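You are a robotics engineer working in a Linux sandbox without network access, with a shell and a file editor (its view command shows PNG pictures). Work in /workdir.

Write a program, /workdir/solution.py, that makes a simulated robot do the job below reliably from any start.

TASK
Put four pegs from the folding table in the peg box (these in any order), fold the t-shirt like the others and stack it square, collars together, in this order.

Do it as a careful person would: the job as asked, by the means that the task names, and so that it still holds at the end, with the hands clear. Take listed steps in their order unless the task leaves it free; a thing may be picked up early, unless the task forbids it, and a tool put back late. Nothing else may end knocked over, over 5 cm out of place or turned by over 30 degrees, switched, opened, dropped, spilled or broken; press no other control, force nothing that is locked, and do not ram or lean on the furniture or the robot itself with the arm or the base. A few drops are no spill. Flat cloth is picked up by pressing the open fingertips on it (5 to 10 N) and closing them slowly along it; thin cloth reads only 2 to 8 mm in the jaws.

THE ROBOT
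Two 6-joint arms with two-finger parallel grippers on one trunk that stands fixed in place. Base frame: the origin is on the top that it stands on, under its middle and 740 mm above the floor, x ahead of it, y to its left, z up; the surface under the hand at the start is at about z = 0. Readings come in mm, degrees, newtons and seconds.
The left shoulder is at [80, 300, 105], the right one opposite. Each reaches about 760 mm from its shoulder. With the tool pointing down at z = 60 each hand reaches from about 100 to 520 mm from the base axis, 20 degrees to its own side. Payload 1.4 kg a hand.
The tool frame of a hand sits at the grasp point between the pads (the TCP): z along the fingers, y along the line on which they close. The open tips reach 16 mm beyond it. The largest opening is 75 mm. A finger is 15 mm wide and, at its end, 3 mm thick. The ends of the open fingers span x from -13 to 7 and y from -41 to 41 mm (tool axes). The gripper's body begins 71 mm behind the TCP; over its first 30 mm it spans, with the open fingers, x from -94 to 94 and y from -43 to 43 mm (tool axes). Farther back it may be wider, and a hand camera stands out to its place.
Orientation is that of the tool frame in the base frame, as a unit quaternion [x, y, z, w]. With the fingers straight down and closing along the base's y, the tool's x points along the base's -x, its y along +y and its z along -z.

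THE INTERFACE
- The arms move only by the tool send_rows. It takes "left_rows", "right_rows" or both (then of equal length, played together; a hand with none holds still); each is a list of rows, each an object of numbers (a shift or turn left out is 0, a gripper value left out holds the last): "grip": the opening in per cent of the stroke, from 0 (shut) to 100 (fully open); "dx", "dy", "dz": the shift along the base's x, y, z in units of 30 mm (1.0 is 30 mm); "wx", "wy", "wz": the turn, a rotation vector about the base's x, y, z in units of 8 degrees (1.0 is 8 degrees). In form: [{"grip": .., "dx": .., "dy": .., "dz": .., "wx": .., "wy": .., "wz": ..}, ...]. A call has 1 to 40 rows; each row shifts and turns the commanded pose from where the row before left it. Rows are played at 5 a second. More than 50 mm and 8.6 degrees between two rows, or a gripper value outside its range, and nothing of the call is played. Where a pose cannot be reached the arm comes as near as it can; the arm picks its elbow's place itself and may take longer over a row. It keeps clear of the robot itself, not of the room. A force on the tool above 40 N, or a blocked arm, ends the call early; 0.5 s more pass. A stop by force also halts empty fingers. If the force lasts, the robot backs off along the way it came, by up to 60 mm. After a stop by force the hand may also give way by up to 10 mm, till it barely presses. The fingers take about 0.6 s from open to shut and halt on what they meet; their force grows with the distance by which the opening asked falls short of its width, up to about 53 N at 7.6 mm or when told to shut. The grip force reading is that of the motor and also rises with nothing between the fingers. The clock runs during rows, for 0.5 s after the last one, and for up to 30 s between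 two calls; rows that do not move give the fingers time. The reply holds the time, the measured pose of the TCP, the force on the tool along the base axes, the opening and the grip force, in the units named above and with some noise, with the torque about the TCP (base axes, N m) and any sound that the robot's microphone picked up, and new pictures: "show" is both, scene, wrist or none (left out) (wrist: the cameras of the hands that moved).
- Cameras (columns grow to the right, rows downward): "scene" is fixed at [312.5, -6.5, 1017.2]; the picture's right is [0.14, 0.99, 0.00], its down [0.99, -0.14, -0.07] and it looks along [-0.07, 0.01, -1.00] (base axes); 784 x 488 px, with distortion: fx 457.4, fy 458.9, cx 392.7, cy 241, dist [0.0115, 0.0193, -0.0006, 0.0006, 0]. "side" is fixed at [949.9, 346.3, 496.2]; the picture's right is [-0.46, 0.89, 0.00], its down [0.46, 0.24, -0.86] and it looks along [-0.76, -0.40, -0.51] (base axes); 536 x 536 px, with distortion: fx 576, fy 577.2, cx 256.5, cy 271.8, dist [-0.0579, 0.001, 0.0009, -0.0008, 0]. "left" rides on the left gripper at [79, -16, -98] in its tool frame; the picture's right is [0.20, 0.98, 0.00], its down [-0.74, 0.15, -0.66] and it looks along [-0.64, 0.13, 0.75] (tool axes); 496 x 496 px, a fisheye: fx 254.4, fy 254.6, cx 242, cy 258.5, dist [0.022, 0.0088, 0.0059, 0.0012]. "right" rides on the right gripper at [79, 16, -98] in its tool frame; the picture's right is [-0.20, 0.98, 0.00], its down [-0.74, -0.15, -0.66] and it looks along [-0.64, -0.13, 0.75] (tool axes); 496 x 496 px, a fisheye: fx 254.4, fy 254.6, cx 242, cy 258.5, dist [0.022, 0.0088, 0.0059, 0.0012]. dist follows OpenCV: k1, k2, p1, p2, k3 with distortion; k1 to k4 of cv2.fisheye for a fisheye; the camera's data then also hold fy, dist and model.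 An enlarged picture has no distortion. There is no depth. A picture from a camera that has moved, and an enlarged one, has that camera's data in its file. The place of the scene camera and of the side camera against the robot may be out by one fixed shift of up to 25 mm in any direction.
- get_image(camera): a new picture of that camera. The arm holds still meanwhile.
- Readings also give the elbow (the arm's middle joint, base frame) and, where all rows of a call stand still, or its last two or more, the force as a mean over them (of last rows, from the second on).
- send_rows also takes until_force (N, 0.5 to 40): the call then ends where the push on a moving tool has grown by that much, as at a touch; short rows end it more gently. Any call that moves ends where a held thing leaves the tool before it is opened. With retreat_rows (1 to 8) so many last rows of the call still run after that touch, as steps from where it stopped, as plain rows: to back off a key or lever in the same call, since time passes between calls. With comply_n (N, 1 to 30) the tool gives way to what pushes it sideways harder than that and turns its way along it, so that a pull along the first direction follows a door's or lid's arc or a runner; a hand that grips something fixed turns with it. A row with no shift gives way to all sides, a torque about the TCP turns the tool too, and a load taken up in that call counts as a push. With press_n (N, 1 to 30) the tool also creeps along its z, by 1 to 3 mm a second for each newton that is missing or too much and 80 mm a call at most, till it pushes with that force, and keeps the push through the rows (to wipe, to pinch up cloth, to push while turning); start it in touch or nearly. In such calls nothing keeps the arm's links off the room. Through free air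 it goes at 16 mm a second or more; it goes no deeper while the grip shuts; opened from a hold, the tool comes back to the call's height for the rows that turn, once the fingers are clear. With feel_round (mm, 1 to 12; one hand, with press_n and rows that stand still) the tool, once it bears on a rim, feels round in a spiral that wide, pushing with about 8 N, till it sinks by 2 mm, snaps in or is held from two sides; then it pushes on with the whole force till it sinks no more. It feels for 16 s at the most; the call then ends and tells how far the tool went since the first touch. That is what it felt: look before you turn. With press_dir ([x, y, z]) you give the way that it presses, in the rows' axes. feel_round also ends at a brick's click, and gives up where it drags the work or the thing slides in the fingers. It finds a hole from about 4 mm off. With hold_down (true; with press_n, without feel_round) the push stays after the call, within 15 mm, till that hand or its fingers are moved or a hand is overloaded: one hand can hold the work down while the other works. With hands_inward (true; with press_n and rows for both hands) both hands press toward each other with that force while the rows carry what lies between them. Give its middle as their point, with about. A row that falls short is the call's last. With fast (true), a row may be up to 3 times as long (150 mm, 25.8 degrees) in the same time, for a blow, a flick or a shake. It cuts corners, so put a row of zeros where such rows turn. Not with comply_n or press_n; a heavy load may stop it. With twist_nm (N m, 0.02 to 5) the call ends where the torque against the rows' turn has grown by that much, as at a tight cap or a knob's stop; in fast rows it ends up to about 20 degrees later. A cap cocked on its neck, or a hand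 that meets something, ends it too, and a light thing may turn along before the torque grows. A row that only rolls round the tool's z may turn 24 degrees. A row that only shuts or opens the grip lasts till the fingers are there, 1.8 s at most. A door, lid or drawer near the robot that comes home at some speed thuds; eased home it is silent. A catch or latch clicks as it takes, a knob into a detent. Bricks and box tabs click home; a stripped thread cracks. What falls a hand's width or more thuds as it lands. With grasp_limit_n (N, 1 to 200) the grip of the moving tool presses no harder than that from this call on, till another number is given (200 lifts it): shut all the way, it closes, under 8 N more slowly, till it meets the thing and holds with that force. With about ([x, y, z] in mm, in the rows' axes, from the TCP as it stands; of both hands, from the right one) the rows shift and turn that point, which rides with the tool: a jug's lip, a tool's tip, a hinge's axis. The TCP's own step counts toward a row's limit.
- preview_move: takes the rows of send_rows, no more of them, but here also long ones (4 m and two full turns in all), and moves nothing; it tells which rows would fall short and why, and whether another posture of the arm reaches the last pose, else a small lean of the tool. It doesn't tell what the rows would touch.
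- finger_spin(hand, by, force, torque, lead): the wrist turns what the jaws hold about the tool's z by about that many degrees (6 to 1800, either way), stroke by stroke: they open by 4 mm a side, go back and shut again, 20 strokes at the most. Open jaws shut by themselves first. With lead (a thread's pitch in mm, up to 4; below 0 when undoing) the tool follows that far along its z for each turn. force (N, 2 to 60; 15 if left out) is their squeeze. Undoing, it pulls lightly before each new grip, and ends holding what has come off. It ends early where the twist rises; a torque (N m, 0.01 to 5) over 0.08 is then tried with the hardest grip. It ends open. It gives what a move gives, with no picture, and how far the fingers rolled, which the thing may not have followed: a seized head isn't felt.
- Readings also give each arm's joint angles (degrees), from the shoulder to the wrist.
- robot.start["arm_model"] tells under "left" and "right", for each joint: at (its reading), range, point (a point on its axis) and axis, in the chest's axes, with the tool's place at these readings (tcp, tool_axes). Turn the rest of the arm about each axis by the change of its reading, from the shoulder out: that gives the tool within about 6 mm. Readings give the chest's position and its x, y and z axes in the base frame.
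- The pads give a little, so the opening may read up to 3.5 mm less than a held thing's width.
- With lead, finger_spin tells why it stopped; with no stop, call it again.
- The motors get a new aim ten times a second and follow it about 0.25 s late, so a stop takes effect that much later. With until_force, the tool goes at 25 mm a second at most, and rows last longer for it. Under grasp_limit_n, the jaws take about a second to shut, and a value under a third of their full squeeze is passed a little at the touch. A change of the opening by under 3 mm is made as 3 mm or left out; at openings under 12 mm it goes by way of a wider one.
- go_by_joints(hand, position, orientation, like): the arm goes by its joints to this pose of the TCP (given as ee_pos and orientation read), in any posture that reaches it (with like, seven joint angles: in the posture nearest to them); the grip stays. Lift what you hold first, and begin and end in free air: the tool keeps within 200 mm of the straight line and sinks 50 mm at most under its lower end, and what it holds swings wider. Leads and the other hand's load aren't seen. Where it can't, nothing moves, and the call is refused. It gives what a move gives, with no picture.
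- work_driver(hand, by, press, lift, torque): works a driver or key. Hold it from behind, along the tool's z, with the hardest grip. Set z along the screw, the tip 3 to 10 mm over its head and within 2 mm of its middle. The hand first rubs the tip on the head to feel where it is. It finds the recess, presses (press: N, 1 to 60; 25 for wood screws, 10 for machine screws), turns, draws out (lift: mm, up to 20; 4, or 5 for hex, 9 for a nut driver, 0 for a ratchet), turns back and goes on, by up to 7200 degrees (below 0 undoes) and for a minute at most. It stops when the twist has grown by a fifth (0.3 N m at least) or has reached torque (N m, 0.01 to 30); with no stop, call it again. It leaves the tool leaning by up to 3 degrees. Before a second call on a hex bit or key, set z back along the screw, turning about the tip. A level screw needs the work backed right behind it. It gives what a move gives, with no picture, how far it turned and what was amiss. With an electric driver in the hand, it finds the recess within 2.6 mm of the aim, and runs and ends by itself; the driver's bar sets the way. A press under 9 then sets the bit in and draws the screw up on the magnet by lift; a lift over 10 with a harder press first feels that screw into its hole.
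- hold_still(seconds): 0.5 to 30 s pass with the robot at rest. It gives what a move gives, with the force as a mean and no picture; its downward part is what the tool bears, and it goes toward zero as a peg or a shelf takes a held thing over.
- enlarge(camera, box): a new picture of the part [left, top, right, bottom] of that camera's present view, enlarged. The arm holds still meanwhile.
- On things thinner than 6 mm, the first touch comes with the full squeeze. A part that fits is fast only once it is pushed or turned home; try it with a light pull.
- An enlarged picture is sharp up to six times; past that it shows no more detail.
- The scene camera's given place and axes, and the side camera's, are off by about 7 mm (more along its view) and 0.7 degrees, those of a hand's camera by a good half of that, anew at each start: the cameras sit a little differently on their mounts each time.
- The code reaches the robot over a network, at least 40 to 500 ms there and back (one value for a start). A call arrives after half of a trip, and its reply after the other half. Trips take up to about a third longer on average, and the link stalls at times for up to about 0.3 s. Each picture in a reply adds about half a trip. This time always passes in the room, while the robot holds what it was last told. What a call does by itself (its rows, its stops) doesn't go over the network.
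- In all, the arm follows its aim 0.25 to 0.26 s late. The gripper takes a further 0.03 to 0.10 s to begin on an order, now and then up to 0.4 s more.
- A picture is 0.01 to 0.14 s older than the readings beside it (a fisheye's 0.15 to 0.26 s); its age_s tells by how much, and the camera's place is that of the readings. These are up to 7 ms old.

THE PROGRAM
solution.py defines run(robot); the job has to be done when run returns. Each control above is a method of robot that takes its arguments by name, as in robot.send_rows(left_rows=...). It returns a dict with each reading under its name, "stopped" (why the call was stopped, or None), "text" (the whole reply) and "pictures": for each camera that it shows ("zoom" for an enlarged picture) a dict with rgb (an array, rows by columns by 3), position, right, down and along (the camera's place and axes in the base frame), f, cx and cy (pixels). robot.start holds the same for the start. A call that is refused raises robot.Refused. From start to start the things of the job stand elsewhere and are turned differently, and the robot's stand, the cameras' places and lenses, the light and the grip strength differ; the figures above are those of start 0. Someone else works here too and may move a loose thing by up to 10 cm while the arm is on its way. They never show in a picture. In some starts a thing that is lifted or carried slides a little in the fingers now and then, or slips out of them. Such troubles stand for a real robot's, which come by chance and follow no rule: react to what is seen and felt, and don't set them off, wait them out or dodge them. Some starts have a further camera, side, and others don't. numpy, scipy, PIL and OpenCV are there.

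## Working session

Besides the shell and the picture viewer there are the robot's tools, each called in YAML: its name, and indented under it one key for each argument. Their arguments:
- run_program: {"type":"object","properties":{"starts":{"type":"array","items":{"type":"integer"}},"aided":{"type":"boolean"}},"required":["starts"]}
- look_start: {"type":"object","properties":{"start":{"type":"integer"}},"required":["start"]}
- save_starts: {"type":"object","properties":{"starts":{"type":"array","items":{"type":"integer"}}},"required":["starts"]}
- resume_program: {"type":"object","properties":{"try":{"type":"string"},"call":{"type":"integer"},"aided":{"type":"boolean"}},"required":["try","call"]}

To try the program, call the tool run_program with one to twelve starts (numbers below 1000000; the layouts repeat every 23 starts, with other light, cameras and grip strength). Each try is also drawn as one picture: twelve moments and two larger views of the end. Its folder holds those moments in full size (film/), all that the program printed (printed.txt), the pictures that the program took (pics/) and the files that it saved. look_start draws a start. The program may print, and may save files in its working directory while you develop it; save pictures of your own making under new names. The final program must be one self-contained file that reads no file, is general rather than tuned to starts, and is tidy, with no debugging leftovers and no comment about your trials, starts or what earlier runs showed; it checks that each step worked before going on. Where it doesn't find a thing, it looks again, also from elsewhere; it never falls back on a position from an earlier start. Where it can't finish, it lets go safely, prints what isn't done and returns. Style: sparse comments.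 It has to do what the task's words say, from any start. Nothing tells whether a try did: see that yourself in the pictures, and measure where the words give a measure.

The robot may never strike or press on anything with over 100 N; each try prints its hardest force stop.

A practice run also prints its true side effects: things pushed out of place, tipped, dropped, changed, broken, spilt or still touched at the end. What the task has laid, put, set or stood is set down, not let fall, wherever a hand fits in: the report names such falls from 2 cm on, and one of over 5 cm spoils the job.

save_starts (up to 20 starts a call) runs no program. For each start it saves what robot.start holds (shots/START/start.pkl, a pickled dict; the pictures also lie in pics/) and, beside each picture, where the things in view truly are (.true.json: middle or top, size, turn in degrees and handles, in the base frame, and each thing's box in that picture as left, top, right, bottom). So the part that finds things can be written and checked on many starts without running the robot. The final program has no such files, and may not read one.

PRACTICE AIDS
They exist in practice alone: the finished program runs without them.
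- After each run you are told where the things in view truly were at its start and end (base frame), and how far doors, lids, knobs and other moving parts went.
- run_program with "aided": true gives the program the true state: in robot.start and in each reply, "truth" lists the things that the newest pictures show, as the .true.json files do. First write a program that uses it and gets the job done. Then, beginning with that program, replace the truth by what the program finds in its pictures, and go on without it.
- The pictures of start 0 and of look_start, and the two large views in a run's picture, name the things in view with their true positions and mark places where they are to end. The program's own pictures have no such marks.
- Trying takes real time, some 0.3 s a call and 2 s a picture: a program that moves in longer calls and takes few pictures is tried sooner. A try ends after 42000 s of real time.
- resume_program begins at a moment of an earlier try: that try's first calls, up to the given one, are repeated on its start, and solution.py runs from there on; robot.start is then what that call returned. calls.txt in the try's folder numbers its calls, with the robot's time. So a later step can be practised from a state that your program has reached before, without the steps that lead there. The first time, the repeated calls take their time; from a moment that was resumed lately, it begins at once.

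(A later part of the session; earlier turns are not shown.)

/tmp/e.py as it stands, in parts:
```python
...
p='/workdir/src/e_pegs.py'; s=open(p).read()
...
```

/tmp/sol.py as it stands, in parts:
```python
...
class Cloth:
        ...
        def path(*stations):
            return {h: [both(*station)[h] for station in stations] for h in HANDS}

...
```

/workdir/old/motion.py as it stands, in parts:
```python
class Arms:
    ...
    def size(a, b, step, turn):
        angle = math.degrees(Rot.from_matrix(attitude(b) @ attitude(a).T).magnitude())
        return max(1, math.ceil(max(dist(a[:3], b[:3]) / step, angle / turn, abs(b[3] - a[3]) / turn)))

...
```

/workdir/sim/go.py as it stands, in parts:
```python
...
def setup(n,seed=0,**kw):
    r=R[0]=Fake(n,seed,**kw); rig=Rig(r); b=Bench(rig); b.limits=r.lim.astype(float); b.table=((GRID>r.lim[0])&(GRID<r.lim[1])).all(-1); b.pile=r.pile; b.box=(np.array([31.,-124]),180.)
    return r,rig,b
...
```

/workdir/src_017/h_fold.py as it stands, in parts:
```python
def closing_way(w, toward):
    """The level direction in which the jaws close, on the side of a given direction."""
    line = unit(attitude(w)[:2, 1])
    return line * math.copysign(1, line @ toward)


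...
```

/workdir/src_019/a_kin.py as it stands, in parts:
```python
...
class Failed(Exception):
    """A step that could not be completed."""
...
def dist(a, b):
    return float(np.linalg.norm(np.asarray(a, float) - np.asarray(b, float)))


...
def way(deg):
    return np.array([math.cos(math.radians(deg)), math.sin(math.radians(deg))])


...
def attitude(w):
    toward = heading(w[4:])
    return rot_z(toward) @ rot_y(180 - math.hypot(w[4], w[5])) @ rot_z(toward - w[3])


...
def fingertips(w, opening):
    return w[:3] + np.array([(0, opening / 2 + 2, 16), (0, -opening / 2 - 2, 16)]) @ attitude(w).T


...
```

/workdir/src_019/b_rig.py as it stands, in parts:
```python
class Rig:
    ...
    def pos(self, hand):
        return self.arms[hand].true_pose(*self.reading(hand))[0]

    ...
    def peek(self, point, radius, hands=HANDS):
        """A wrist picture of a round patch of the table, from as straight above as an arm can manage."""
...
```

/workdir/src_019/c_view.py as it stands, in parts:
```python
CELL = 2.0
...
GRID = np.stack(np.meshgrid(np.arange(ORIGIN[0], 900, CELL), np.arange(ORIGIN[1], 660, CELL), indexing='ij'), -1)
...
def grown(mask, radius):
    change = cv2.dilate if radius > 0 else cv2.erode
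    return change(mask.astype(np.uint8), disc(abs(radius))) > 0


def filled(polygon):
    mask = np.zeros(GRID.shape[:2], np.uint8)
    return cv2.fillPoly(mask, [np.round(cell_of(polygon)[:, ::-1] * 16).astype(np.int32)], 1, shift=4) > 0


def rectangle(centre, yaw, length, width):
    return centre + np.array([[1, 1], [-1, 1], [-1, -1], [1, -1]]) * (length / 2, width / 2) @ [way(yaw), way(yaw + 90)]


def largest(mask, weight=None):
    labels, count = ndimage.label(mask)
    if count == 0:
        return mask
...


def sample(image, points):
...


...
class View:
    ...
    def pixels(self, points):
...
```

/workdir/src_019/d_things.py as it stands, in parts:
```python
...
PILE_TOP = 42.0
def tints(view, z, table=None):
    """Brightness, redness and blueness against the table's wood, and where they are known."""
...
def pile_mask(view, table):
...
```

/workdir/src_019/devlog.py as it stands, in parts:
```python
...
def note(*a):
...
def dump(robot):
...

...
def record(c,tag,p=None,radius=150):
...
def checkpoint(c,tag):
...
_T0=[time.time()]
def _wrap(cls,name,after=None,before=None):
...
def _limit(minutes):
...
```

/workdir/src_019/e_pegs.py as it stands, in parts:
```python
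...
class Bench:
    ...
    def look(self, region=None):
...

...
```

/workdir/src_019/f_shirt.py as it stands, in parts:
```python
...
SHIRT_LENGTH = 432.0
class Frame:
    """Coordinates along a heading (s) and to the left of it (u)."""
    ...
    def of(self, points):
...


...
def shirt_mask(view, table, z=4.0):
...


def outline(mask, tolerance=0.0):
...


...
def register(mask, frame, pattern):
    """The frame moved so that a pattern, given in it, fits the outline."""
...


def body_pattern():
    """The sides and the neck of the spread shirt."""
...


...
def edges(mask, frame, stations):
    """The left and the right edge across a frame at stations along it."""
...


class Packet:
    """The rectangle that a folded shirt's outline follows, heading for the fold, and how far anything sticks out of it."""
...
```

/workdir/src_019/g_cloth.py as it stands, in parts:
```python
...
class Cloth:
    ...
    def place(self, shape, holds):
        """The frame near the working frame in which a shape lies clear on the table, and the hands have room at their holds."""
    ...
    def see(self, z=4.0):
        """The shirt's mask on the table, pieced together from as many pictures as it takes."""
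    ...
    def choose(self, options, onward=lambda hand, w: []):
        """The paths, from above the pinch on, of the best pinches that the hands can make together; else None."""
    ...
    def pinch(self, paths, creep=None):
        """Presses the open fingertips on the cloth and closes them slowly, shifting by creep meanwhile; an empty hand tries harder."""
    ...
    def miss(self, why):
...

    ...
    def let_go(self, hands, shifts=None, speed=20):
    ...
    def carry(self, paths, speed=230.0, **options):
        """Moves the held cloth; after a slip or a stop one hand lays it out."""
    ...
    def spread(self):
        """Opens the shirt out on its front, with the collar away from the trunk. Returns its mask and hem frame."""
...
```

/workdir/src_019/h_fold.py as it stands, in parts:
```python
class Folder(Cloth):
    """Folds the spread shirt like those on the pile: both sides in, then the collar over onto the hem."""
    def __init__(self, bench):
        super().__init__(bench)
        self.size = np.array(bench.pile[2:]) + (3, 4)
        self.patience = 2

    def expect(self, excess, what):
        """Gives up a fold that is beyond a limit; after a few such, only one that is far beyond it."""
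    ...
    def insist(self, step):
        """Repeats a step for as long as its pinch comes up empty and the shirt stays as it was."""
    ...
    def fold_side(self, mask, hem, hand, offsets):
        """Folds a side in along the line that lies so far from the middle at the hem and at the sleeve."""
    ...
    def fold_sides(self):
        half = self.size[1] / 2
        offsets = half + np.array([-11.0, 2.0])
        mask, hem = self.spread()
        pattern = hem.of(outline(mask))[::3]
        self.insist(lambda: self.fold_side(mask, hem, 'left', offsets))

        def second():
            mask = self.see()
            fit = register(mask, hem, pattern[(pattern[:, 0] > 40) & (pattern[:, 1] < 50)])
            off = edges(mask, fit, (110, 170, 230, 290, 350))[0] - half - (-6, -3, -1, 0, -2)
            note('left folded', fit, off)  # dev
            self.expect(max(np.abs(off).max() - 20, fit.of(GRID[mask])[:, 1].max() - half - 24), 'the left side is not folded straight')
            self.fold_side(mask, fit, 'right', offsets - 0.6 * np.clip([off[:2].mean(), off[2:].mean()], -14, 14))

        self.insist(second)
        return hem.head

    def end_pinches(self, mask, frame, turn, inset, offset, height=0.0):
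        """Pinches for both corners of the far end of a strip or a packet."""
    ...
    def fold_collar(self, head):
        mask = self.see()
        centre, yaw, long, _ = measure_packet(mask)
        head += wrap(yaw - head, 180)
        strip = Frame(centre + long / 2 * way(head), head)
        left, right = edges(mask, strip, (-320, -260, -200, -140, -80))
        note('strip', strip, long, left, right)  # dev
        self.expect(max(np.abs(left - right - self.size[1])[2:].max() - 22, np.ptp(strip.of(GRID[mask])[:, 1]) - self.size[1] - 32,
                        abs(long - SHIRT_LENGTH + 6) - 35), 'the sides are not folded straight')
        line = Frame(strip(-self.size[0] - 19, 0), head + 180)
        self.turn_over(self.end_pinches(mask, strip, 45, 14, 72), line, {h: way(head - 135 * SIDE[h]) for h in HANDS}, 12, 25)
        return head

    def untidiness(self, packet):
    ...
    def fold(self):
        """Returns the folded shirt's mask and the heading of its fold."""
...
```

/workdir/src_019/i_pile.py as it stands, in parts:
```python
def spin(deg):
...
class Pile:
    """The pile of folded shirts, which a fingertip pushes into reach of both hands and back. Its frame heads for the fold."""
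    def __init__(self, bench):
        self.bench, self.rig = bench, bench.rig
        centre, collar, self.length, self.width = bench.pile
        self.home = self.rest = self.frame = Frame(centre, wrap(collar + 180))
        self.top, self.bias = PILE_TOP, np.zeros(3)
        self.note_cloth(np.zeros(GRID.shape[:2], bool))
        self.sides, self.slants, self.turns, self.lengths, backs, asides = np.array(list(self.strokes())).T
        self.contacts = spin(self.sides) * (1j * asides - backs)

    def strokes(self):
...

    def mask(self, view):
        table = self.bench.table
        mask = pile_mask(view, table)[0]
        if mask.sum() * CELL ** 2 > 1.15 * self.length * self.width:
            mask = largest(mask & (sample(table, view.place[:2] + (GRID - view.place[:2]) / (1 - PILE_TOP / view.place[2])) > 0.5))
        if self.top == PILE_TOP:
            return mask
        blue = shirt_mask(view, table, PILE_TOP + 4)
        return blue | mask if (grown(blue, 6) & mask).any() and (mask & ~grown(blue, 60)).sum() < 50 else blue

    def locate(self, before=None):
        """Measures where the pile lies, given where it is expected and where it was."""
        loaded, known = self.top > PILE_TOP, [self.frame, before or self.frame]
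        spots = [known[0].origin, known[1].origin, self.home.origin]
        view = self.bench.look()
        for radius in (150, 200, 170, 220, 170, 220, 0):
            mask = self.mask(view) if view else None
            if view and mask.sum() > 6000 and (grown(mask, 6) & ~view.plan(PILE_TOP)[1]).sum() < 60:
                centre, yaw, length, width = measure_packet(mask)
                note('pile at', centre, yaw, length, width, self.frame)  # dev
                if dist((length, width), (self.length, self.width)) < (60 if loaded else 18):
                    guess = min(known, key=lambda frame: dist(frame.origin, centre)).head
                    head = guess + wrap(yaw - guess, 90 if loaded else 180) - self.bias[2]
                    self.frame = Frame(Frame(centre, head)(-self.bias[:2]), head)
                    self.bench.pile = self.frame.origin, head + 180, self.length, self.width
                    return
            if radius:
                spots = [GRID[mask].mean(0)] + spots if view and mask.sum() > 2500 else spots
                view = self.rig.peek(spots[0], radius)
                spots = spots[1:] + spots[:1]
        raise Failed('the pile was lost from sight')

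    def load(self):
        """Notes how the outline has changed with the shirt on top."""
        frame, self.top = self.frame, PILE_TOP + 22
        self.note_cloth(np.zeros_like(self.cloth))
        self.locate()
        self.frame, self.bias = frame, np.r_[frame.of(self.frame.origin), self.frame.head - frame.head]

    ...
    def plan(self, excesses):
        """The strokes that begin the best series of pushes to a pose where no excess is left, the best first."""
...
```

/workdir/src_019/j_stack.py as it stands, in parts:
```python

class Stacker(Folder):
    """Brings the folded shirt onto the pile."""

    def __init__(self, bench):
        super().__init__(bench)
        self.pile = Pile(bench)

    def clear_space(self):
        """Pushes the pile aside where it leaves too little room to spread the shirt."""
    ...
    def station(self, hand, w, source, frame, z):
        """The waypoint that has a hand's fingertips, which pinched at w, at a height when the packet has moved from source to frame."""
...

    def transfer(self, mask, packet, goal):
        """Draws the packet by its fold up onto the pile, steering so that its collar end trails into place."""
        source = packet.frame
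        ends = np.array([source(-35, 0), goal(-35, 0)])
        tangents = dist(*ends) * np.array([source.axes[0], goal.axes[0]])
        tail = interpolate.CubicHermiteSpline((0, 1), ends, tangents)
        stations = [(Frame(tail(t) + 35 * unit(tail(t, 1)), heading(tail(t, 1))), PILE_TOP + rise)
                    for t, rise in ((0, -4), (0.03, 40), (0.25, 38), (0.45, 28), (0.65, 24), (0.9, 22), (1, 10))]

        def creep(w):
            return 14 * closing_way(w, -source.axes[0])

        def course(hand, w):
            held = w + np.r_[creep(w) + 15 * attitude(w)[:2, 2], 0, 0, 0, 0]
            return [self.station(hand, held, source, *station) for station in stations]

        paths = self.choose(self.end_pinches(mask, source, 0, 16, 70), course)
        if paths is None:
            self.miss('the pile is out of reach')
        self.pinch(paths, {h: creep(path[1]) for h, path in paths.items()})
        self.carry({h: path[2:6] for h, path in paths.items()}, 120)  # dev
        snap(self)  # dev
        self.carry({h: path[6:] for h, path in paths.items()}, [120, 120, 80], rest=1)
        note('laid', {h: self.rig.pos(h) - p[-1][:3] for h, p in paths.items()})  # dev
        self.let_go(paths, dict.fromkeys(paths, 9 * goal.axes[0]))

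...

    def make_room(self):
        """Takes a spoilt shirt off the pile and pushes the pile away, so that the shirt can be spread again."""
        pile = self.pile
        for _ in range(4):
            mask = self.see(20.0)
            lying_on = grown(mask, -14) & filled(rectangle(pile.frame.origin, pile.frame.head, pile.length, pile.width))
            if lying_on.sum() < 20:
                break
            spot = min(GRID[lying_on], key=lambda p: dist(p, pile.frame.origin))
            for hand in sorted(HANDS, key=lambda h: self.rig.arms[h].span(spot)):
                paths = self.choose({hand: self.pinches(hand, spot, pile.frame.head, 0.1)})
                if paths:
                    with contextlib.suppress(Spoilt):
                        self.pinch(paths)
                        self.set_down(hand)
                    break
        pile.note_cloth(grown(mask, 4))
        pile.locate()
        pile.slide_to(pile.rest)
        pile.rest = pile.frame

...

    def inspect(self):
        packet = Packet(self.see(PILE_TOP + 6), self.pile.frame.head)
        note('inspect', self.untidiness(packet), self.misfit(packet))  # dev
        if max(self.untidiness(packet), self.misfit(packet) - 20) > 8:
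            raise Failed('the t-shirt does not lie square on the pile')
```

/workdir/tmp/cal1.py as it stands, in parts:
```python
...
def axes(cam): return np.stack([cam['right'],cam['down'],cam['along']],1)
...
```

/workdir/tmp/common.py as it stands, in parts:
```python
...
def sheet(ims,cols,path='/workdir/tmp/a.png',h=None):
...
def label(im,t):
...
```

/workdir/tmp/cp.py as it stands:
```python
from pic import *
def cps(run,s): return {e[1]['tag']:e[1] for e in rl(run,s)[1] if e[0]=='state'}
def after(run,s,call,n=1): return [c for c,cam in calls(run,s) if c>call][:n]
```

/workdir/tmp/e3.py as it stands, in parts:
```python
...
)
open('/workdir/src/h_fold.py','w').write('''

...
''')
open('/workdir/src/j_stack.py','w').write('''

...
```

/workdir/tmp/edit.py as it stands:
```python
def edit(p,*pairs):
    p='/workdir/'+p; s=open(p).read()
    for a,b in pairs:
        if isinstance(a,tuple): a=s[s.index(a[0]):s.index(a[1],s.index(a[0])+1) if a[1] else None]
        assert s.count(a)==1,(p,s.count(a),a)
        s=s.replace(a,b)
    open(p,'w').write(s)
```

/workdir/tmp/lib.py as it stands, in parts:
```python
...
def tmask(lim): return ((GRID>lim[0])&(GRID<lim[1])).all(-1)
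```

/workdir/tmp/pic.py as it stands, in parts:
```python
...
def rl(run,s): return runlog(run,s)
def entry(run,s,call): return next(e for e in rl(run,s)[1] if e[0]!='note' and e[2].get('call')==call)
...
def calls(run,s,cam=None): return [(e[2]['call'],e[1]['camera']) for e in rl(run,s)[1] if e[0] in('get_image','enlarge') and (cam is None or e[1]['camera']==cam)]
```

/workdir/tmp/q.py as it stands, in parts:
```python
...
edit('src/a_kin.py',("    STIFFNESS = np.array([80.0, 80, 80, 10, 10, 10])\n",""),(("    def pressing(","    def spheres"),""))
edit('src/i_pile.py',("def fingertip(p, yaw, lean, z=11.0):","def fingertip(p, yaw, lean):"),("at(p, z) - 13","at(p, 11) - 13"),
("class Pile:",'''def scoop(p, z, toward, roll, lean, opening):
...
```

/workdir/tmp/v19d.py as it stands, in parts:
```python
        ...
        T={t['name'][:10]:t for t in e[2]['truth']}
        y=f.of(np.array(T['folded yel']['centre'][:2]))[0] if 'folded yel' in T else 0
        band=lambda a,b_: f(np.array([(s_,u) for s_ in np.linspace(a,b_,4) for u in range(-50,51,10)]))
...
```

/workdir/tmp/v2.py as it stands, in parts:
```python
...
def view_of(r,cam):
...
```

```bash
cd /workdir; cat > tmp/e1.py <<'E'
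from edit import edit
edit('src/j_stack.py',
(("    def transfer(self","    def make_room"),'''    def transfer(self, mask, packet, base):
        """Draws the packet by its fold up a ramp, so that it hardly drags on the pile, and lays it down about its collar end."""
        pile, long = self.pile, np.clip(packet.size[0], 212, 240)
        source = Frame(packet.frame(packet.size[0] / 2, 0), packet.frame.head)
        goal = Frame(pile.frame(long / 2 + 19, 0), pile.frame.head)
        start, aside = goal.of(source.origin)
        ramp = [(radius * way(slope) + (-long, PILE_TOP + 8)) for radius, slope in (
            (43, 120), (100, RAMP + 16), (long - 38, RAMP), (long - 32, 0.62 * RAMP), (long - 20, 0.28 * RAMP), (long, 0.5))]
        ramp = [(start - 0.2 * base, base + 38)] + [point for point in ramp[:2] if point[0] > start] + ramp[2:]
        shares = np.r_[np.interp([s for s, _ in ramp[:-4]], (start, max(ramp[-4][0] - 25, start + 1)), (1, 0)), 0, 0, 0, 0]
        stations = [(Frame(goal(s, share * aside), goal.head + share * (source.head - goal.head)), z) for (s, z), share in zip(ramp, shares)]

        def creep(w):
            return 14 * closing_way(w, -source.axes[0])

        def course(hand, w):
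            held = w + np.r_[creep(w) + 15 * attitude(w)[:2, 2], 0, 0, 0, 0]
            return [self.station(hand, held, source, *station) for station in stations]

        paths = self.choose(self.end_pinches(mask, packet.frame, 0, 16, 70, base), course)
        if paths is None:
            self.miss('the pile is out of reach')
        self.pinch(paths, {h: creep(path[1]) for h, path in paths.items()})
        self.carry({h: path[2:] for h, path in paths.items()}, [130] + [180] * (len(stations) - 2) + [130], rest=1)
        note('laid', RAMP, {h: self.rig.pos(h) - p[-1][:3] for h, p in paths.items()})  # dev
        self.let_go(paths, dict.fromkeys(paths, 9 * goal.axes[0]))

    def misfit(self, packet):
        """How far the packet's edges lie from the pile's, at the worst corner."""
        corners = self.pile.frame.of(rectangle(packet.frame.origin, packet.frame.head, *packet.size))
        return np.abs(corners - rectangle(np.zeros(2), 0, self.pile.length, self.pile.width)).max()

    def see_stacked(self):
        """The shirt's mask and rectangle on the pile, whose place is corrected where it shows beyond the fold."""
        mask = self.see(PILE_TOP + 6)
        packet = Packet(mask, self.pile.frame.head)
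        self.pile.follow(mask)
        note('on pile', self.pile.frame, self.pile.frame.of(packet.frame.origin), packet.frame.head - self.pile.frame.head, self.untidiness(packet), self.misfit(packet))  # dev
        record(self, 'on pile', self.pile.frame.origin)  # dev
        return mask, packet

    def lay_on_pile(self, head):
        pile = self.pile

        def fetch():
            mask = self.see(8.0)
            self.transfer(mask, Packet(mask, head), 0.0)

        self.insist(fetch)
        for attempt in range(3):
            mask, packet = self.see_stacked()
            short = pile.length / 2 - pile.frame.of(packet.frame(packet.size[0] / 2, 0))[0]
            if attempt == 2 or short + max(packet.size[0] - pile.length, 0) / 2 < 19:
                break
            with contextlib.suppress(Missed):
                self.transfer(mask, packet, PILE_TOP)
        self.expect(max(self.untidiness(packet), self.misfit(packet) - 20) - 6, 'the t-shirt does not lie square on the pile')
        pile.load()

'''),
(("    def inspect(self",None),'''    def inspect(self):
        _, packet = self.see_stacked()
        if max(self.untidiness(packet), self.misfit(packet) - 20) > 8:
            raise Failed('the t-shirt does not lie square on the pile')
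'''),
("class Stacker(Folder):","RAMP = 48.0\n\n\nclass Stacker(Folder):"))
edit('src/i_pile.py',
("        self.top, self.bias = PILE_TOP, np.zeros(3)\n","        self.top, self.bias, self.shade = PILE_TOP, np.zeros(3), None\n"),
("        self.contacts = spin(self.sides) * (1j * asides - backs)\n","        self.contacts = spin(self.sides) * (1j * asides - backs) - 9 * (self.sides % 180 > 0)\n"),
(("    def mask(self, view):","    def locate("),'''    def mask(self, view):
        table = self.bench.table
        if self.top > PILE_TOP:
            return shirt_mask(view, table, PILE_TOP + 4)
        mask = pile_mask(view, table)[0]
        if mask.sum() * CELL ** 2 > 1.15 * self.length * self.width:
            mask = largest(mask & (sample(table, view.place[:2] + (GRID - view.place[:2]) / (1 - PILE_TOP / view.place[2])) > 0.5))
        return mask

'''),
("""                    self.bench.pile = self.frame.origin, head + 180, self.length, self.width
                    return
""","""                    self.bench.pile = self.frame.origin, head + 180, self.length, self.width
                    self.shade = self.shade if loaded else np.median(np.dstack(tints(view, PILE_TOP)[:3])[grown(mask, -15)], 0)
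                    return
"""),
("    def load(self):",'''    def showing(self, view, cover):
        """How far the top of the pile reaches beyond its fold's supposed place, where it shows past the shirt that covers it."""
        *shades, seen = tints(view, PILE_TOP)
        shades = np.dstack(shades)
        share = shades @ self.shade / (self.shade @ self.shade)
        alike = seen & ~cover & (share > 0.45) & (np.abs(shades[..., 1] - self.shade[1]) < 0.13) & (shades[..., 2] < 0.12)
        alike &= filled(rectangle(self.frame(self.length / 2 + 40, 0), self.frame.head, 170, 120))
        strip = largest(grown(grown(alike, -2), 2), grown(cover, 8))
        if (strip & grown(cover, 8)).sum() < 50:
            return None
        return edges(strip, Frame(self.frame.origin, self.frame.head - 90), np.arange(-40, 41, 20))[0].mean() + CELL - self.length / 2

    def follow(self, cover):
        """Notes how far the pile has been drawn along by the shirt laid on it."""
        ahead, view = self.frame(self.length / 2 + 30, 0), self.bench.look()
        if not view.plan(PILE_TOP)[1][filled(rectangle(ahead, self.frame.head, 80, 100))].all():
            view = self.rig.peek(ahead, 130) or view
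        shift = self.showing(view, cover)
        note('showing', shift)  # dev
        if shift is not None:
            self.frame = Frame(self.frame(shift, 0), self.frame.head)
            self.bench.pile = self.frame.origin, self.frame.head + 180, self.length, self.width

    def load(self):'''))
edit('src/h_fold.py',
("self.size = np.array(bench.pile[2:]) + (3, 4)","self.size = np.array(bench.pile[2:]) + (3, 2)"),
("""        offsets = half + np.array([-11.0, 2.0])
        mask, hem = self.spread()
        pattern = hem.of(outline(mask))[::3]
        self.insist(lambda: self.fold_side(mask, hem, 'left', offsets))

        def second():
""","""        offsets = half + np.array([-12.0, -1.0])
        mask, hem = self.spread()

        def first():
            nonlocal mask, hem
            if self.misses:
                mask = self.see()
                hem = register(mask, hem, body_pattern())
            self.fold_side(mask, hem, 'left', offsets)

        self.insist(first)
        pattern = hem.of(outline(mask))[::3]

        def second():
"""),
("- half - (-6, -3, -1, 0, -2)","- half - (-7, -5, -3, -3, -5)"),
("abs(long - SHIRT_LENGTH + 6) - 35)","abs(long - SHIRT_LENGTH - 8) - 40)"),
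("strip(-self.size[0] - 19, 0)","strip(-self.size[0] - 12, 0)"))
E
cd tmp; (cd ..; PYTHONPATH=tmp python3 tmp/e1.py); cat > v19e.py <<'E'
from cp import *
class B: pass
for run,ss in (('019',(92,93,95,96,98,99,100,105,106,110,112,113)),('018',(70,73,77,88))):
  for s in ss:
    L=rl(run,s)[1]; C=cps(run,s); k0=C['slid']['call']; table=tmask(C['slid']['limits'])
    pre=[(q,c) for q,c in calls(run,s) if q<=k0][-1]; post=[(q,c) for q,c in calls(run,s) if q>k0+5 and c!='side']
    post=[post[0]]+[p for p in post if p[1]!='scene'][:1]
    b=B(); b.rig=None; b.pile=C['slid']['pile']; b.table=table; P=Pile(b)
    v=view_of(entry(run,s,pre[0])[2],pre[1]); P.shade=np.median(np.dstack(tints(v,PILE_TOP)[:3])[grown(P.mask(v),-15)],0)
    out=[]
    for q,cam in post:
        e=entry(run,s,q); v=view_of(e[2],cam); T={t['name'][:10]:t for t in e[2]['truth']}
        y=P.frame.of(np.array(T['folded yel']['centre'][:2]))[0] if 'folded yel' in T else np.nan
        cover=shirt_mask(v,table,PILE_TOP+6); r=P.showing(v,cover); far=edges(cover,Frame(P.frame.origin,P.frame.head-90),[-20,20])[0].mean()-P.length/2
        out.append(f"{cam[0]} true {y:.0f} blue {far:.0f} got {r and round(r)}")
    print(s,P.shade.round(2),' | '.join(out))
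E
python3 v19e.py
```

```text
92 [ 0.54 -0.05 -0.15] s true nan blue 9 got None | l true 13 blue 14 got None
93 [ 0.57 -0.09 -0.55] s true nan blue -6 got 34 | l true 85 blue 4 got 88
95 [ 0.73 -0.05 -0.42] s true nan blue -3 got None | r true -0 blue 7 got None
96 [ 0.57 -0.04 -0.29] s true nan blue -2 got 35 | r true 39 blue 1 got None
98 [ 0.68 -0.05 -0.53] s true nan blue -23 got 78 | l true 87 blue -21 got None
99 [ 0.43 -0.07 -0.01] s true nan blue 6 got 26 | l true 29 blue 10 got None
100 [ 0.52 -0.04 -0.24] s true nan blue -6 got 103 | r true 102 blue -3 got None
105 [ 0.7  -0.05 -0.58] s true nan blue 1 got 49 | l true 47 blue 6 got None
106 [ 0.54 -0.06 -0.13] s true nan blue -7 got 60 | l true 61 blue -0 got None
110 [ 0.52 -0.13 -0.04] s true nan blue -6 got None | l true 12 blue -6 got None
112 [ 0.59 -0.18 -0.03] s true nan blue -7 got None | l true 85 blue -5 got None
113 [ 0.55 -0.03 -0.34] s true nan blue -4 got 48 | r true 52 blue 0 got 49
70 [ 0.49 -0.01 -0.54] l true -9 blue 7 got None | l true -9 blue 7 got None
73 [ 0.58 -0.   -0.91] l true -2 blue 10 got None | l true -2 blue 10 got None
77 [ 0.33 -0.13 -0.12] l true -2 blue 1 got None | l true -2 blue 1 got None
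88 [ 0.53 -0.08 -0.03] l true 1 blue -10 got None | l true 1 blue -10 got None
```

```bash
cd /workdir/tmp; cat > v19f.py <<'E'
from cp import *
class B: pass
ims=[]
for run,ss in (('019',(92,93,95,96,98,99,100,105,106,110,112,113)),('018',(70,73,77,88))):
  for s in ss:
    L=rl(run,s)[1]; C=cps(run,s); k0=C['slid']['call']; table=tmask(C['slid']['limits'])
    post=[(q,c) for q,c in calls(run,s) if q>k0+5 and c!='side']
    post=[post[0]]+[p for p in post if p[1]!='scene'][:1]
    b=B(); b.rig=None; b.pile=C['slid']['pile']; b.table=table; P=Pile(b)
    for q,cam in post[:2 if run=='019' else 1]:
        e=entry(run,s,q); v=view_of(e[2],cam); T={t['name'][:10]:t for t in e[2]['truth']}
        S,U=np.meshgrid(np.arange(250,60,-1.),np.arange(150,-150,-1.5),indexing='ij'); pts=P.frame(np.dstack([S,U]))
        im=cv2.remap(v.picture['rgb'],v.pixels(np.dstack([pts,S*0+42])).astype(np.float32),None,cv2.INTER_LINEAR)
        br,r,bl,seen=tints(v,PILE_TOP); Y=sample((br-bl).astype(np.float32),pts)
        c=np.median(Y[:,70:130],1); sd=np.maximum(np.median(Y[:,5:25],1),np.median(Y[:,-25:-5],1))
        for prof,col in ((c,(255,0,0)),(sd,(0,255,0))): cv2.polylines(im,[np.c_[100+prof*70,np.arange(190)].astype(np.int32)],False,col,1)
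        ims.append(label(im,f'{s}{cam[0]}'))
sheet(ims,7)
E
python3 v19f.py
```

```text
(no output)
```

View /workdir/tmp/a.png

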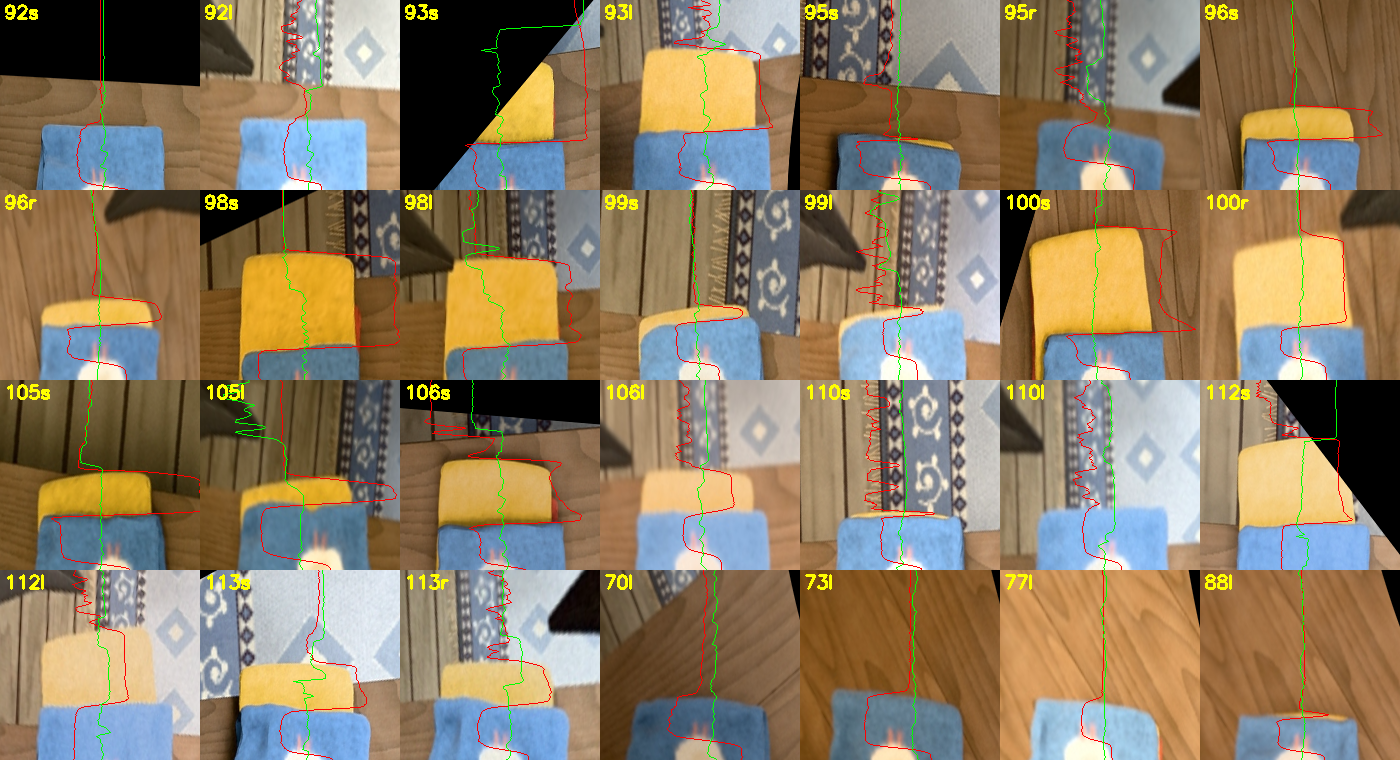

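```bash
cd /workdir; cat > tmp/e1.py <<'E'
from edit import edit
edit('src/i_pile.py',
("self.top, self.bias, self.shade = PILE_TOP, np.zeros(3), None","self.top, self.bias = PILE_TOP, np.zeros(3)"),
("                    self.shade = self.shade if loaded else np.median(np.dstack(tints(view, PILE_TOP)[:3])[grown(mask, -15)], 0)\n",""),
(("    def showing(","    def follow("),'''    def showing(self, view, cover):
        """How far the pile reaches beyond its supposed place, if it shows past the fold of the shirt that covers it."""
        bright, _, blue, _ = tints(view, PILE_TOP)
        stations = np.arange(-150.0, 150.0)

        def profile(image, middle=0, half=40):
            band = np.dstack(np.meshgrid(stations + self.length / 2, np.linspace(middle - half, middle + half, 11)))
            return np.median(sample(image.astype(np.float32), self.frame(band)), 0)

        beyond = stations > stations[profile(cover) > 0.5].max(initial=-150)
        beside = max(0, *(np.median(profile(bright - blue, side * 135, 15)[beyond][:14]) for side in (1, -1)))
        yellow = profile(bright - blue)[beyond] - beside
        peak = yellow[:14].argmax()
        ended = yellow[peak:] < yellow[peak] / 2
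        return stations[beyond][peak + ended.argmax()] if yellow[peak] > 0.2 and ended.any() else None

'''),
("""        if not view.plan(PILE_TOP)[1][filled(rectangle(ahead, self.frame.head, 80, 100))].all():
""","""        if not view.plan(PILE_TOP)[1][filled(rectangle(ahead, self.frame.head, 80, 240))].all():
"""),
("view = self.rig.peek(ahead, 130) or view","view = self.rig.peek(ahead, 140) or view"))
E
PYTHONPATH=tmp python3 tmp/e1.py; cd tmp; sed -i '/P.shade=/d; s/P.shade.round(2),//' v19e.py; python3 v19e.py
```

```text
92 s true nan blue 9 got None | l true 13 blue 14 got None
93 s true nan blue -6 got 146 | l true 85 blue 4 got 89
95 s true nan blue -3 got 3 | r true -0 blue 7 got None
96 s true nan blue -2 got 34 | r true 39 blue 1 got 32
98 s true nan blue -23 got 76 | l true 87 blue -21 got 70
99 s true nan blue 6 got 25 | l true 29 blue 10 got 24
100 s true nan blue -6 got 102 | r true 102 blue -3 got 94
105 s true nan blue 1 got 47 | l true 47 blue 6 got 38
106 s true nan blue -7 got 59 | l true 61 blue -0 got 48
110 s true nan blue -6 got 8 | l true 12 blue -6 got None
112 s true nan blue -7 got 82 | l true 85 blue -5 got 79
113 s true nan blue -4 got 46 | r true 52 blue 0 got 47
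70 l true -9 blue 7 got None | l true -9 blue 7 got None
73 l true -2 blue 10 got None | l true -2 blue 10 got None
77 l true -2 blue 1 got None | l true -2 blue 1 got None
88 l true 1 blue -10 got 1 | l true 1 blue -10 got 1
```

```bash
cd /workdir; cat > src/exp13.py <<'E'


_RAMPS={(491,451):46,(424,407):36,(408,436):56,(706,-101):41,(691,-65):51,(460,422):61,(430,443):41,(429,423):51,(442,410):46,(720,-133):56,(681,-71):36,(363,375):61}
def _pick(c):
    global RAMP
    RAMP=float(_RAMPS[min(_RAMPS,key=lambda p:dist(p,c.bench.pile[0]))]); note('RAMP',RAMP)
_wrap(Cloth,'open_further',before=_limit(125))
_wrap(Stacker,'clear_space',lambda c,r:checkpoint(c,'heap'),_pick)
_wrap(Stacker,'inspect',before=lambda c:checkpoint(c,'final'))
_expect=Folder.expect
def _lenient(self,excess,what):
    if 'square on' in what: return note('expect',what,excess)
    _expect(self,excess,what)
Folder.expect=_lenient
_run=run
def run(robot):
    _T0[0]=time.time(); note('BEGIN',time.strftime('%H:%M:%S',time.gmtime()))
    try: _run(robot); note('END',time.time()-_T0[0])
    except Exception as e:
        import traceback; note(traceback.format_exc()); print(repr(e)[:100])
    finally: dump(robot)
E
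cat sim/t15.py; cat build.sh
```

```text
from go import *
VERB[0]=1
import go; go.snap=lambda c:None
go.record=lambda *a:None
n=int(sys.argv[1]); r,rig,b=setup(n,1,heap='none'); t=time.time(); c=Stacker(b); P=c.pile; c.clear_space=lambda:None
go.flaws=lambda *a:np.zeros(3)
r.flat(c.frame(20,0),c.frame.head); c.stage='hem'; c.held={'left':c.frame(25,140),'right':c.frame(25,-140)}
def slide(ex):
    goal=Frame((480,35),0) if isinstance(ex,functools.partial) else P.home
    r.pile=(goal.origin,goal.head+180,219.,181.); m=r.lim.mean(0); d=(r.lim[1]-r.lim[0])/2; r.c.set_obstacles([(*m,0,*d,0),(*r.pile[0],r.pile[1],110,91,42)]); P.frame=goal; P.locate(); r.rec=25; return -1
P.slide=slide
def stop(m): raise Failed("respread")
c.open_further=stop; c.lay_line=lambda *a:stop(0); c.patience=0
try: c.stack()
except (Failed,Spoilt) as e: print(repr(e))
print('real',round(time.time()-t)); sheet(FILM,7,'/workdir/tmp/b.png')
if r.film: film(r,side=True,cols=8)
#!/bin/bash
# usage: build.sh expN  |  build.sh final
cd /workdir
if [ "$1" = final ]; then cat src/[a-j]_*.py src/z_run.py | grep -v '# dev$' > solution.py
else cat src/[a-j]_*.py src/z_run.py src/devlog.py src/$1.py > solution.py; fi
python3 -m py_compile solution.py && wc -l solution.py
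```

```bash
cd /workdir/sim; (timeout 500 python3 -u t15.py 0 > /tmp/t15.txt 2>&1); grep -v "^  #" /tmp/t15.txt | cut -c1-200 | tail -32; cat > t18.py <<'E'
from go import *
import go
go.snap=lambda c:None; go.record=lambda *a:None
r,rig,b=setup(0,1,heap='none'); c=Stacker(b); P=c.pile; P.frame=Frame((470,25),5)
class Pk: pass
for base,fr in ((0.,Frame((205,0),-3)),(42.,Frame((440,22),3))):
    p=Pk(); p.frame=fr; p.size=np.array([224.,184]); mask=filled(rectangle(fr.origin,fr.head,*p.size))
    c.pinch=lambda *a:None; c.let_go=lambda *a:None
    def carry(paths,speed,**k):
        for h,path in paths.items(): print(h,[np.round(np.r_[P.frame.of(fingertips(w,4).mean(0)[:2])+(110,0),fingertips(w,4).mean(0)[2],math.hypot(*w[4:])]).astype(int).tolist() for w in path])
    c.carry=carry; c.transfer(mask,p,base)
E
timeout 200 python3 -u t18.py | cut -c1-250
```

```text
frame [132, 10] -5 18.3
stage hem False
open [0, 0, 0] [119, 11] -4.9
try 32.6 [2.8, 29.8]
turned {'left': [-4, 2, 0], 'right': [4, -2, 0]}
left folded [[119, 11], -4.9] [0, 0, -1, 0, 3]
expect the left side is not folded straight -17.4
try 11.2 [2.6, 4.6]
turned {'right': [-4, -1, 0], 'left': [4, 1, 0]}
strip [[548, -24], -5.1] 398.6 [80, 81, 82, 84, 86] [-81, -82, -84, -86, -88]
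expect the sides are not folded straight 1.4
try 53.8 [25.2, 21.3]
turned {'left': [0, 0, 0], 'right': [0, 0, 0]}
packet [[185, 10], -6.3] [228, 195] 5.6 0.9 [0, 0, 1]
expect the collar is not folded over straight -14.4
pile at [454, 347] 174.0 220.1 183.8 [[452, 347], -6.0]
packet [[185, 10], -6.3] [228, 195] 5.6 0.9 [0, 0, 1]
pile at [481, 35] 179.8 220.1 183.9 [[480, 35], 0]
packet [[185, 10], -6.3] [228, 195] 5.6 0.9 [0, 0, 1]
try 34.2 [10.1, 24.1]
laid 48.0 {'left': [0, 0, 0], 'right': [0, 0, 0]}
packet [[500, 36], -0.3] [222, 198] 3.2 1.0 [0, -3, 3]
showing None
on pile [[481, 35], -0.2] [19, 1] -0.1 -4.6 20.6
expect the t-shirt does not lie square on the pile -5.4
pile at [501, 35] -0.9 230.1 207.6 [[481, 35], -0.2]
real 66
left [[-64, 55, 39, 12], [-26, 58, 88, 12], [35, 64, 141, 12], [114, 68, 191, 24], [157, 68, 148, 23], [188, 68, 100, 21], [213, 68, 54, 20]]
right [[-83, -79, 42, 36], [-40, -76, 91, 36], [29, -71, 143, 36], [113, -66, 193, 41], [156, -66, 150, 42], [187, -66, 102, 42], [213, -66, 57, 42]]
left [[156, 64, 83, 30], [112, 67, 192, 34], [155, 67, 149, 33], [187, 67, 101, 33], [212, 67, 56, 33]]
right [[152, -69, 84, 36], [113, -66, 192, 38], [155, -66, 150, 40], [187, -66, 102, 40], [213, -66, 56, 40]]
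```

```bash
cd /workdir; ./build.sh exp13; rm -rf src_021; cp -r src src_021; du -sh runs; df -h . | tail -1
```

```text
2257 solution.py
3.3G	runs
/dev/vda        252G  5.1G   77G   7% /
```

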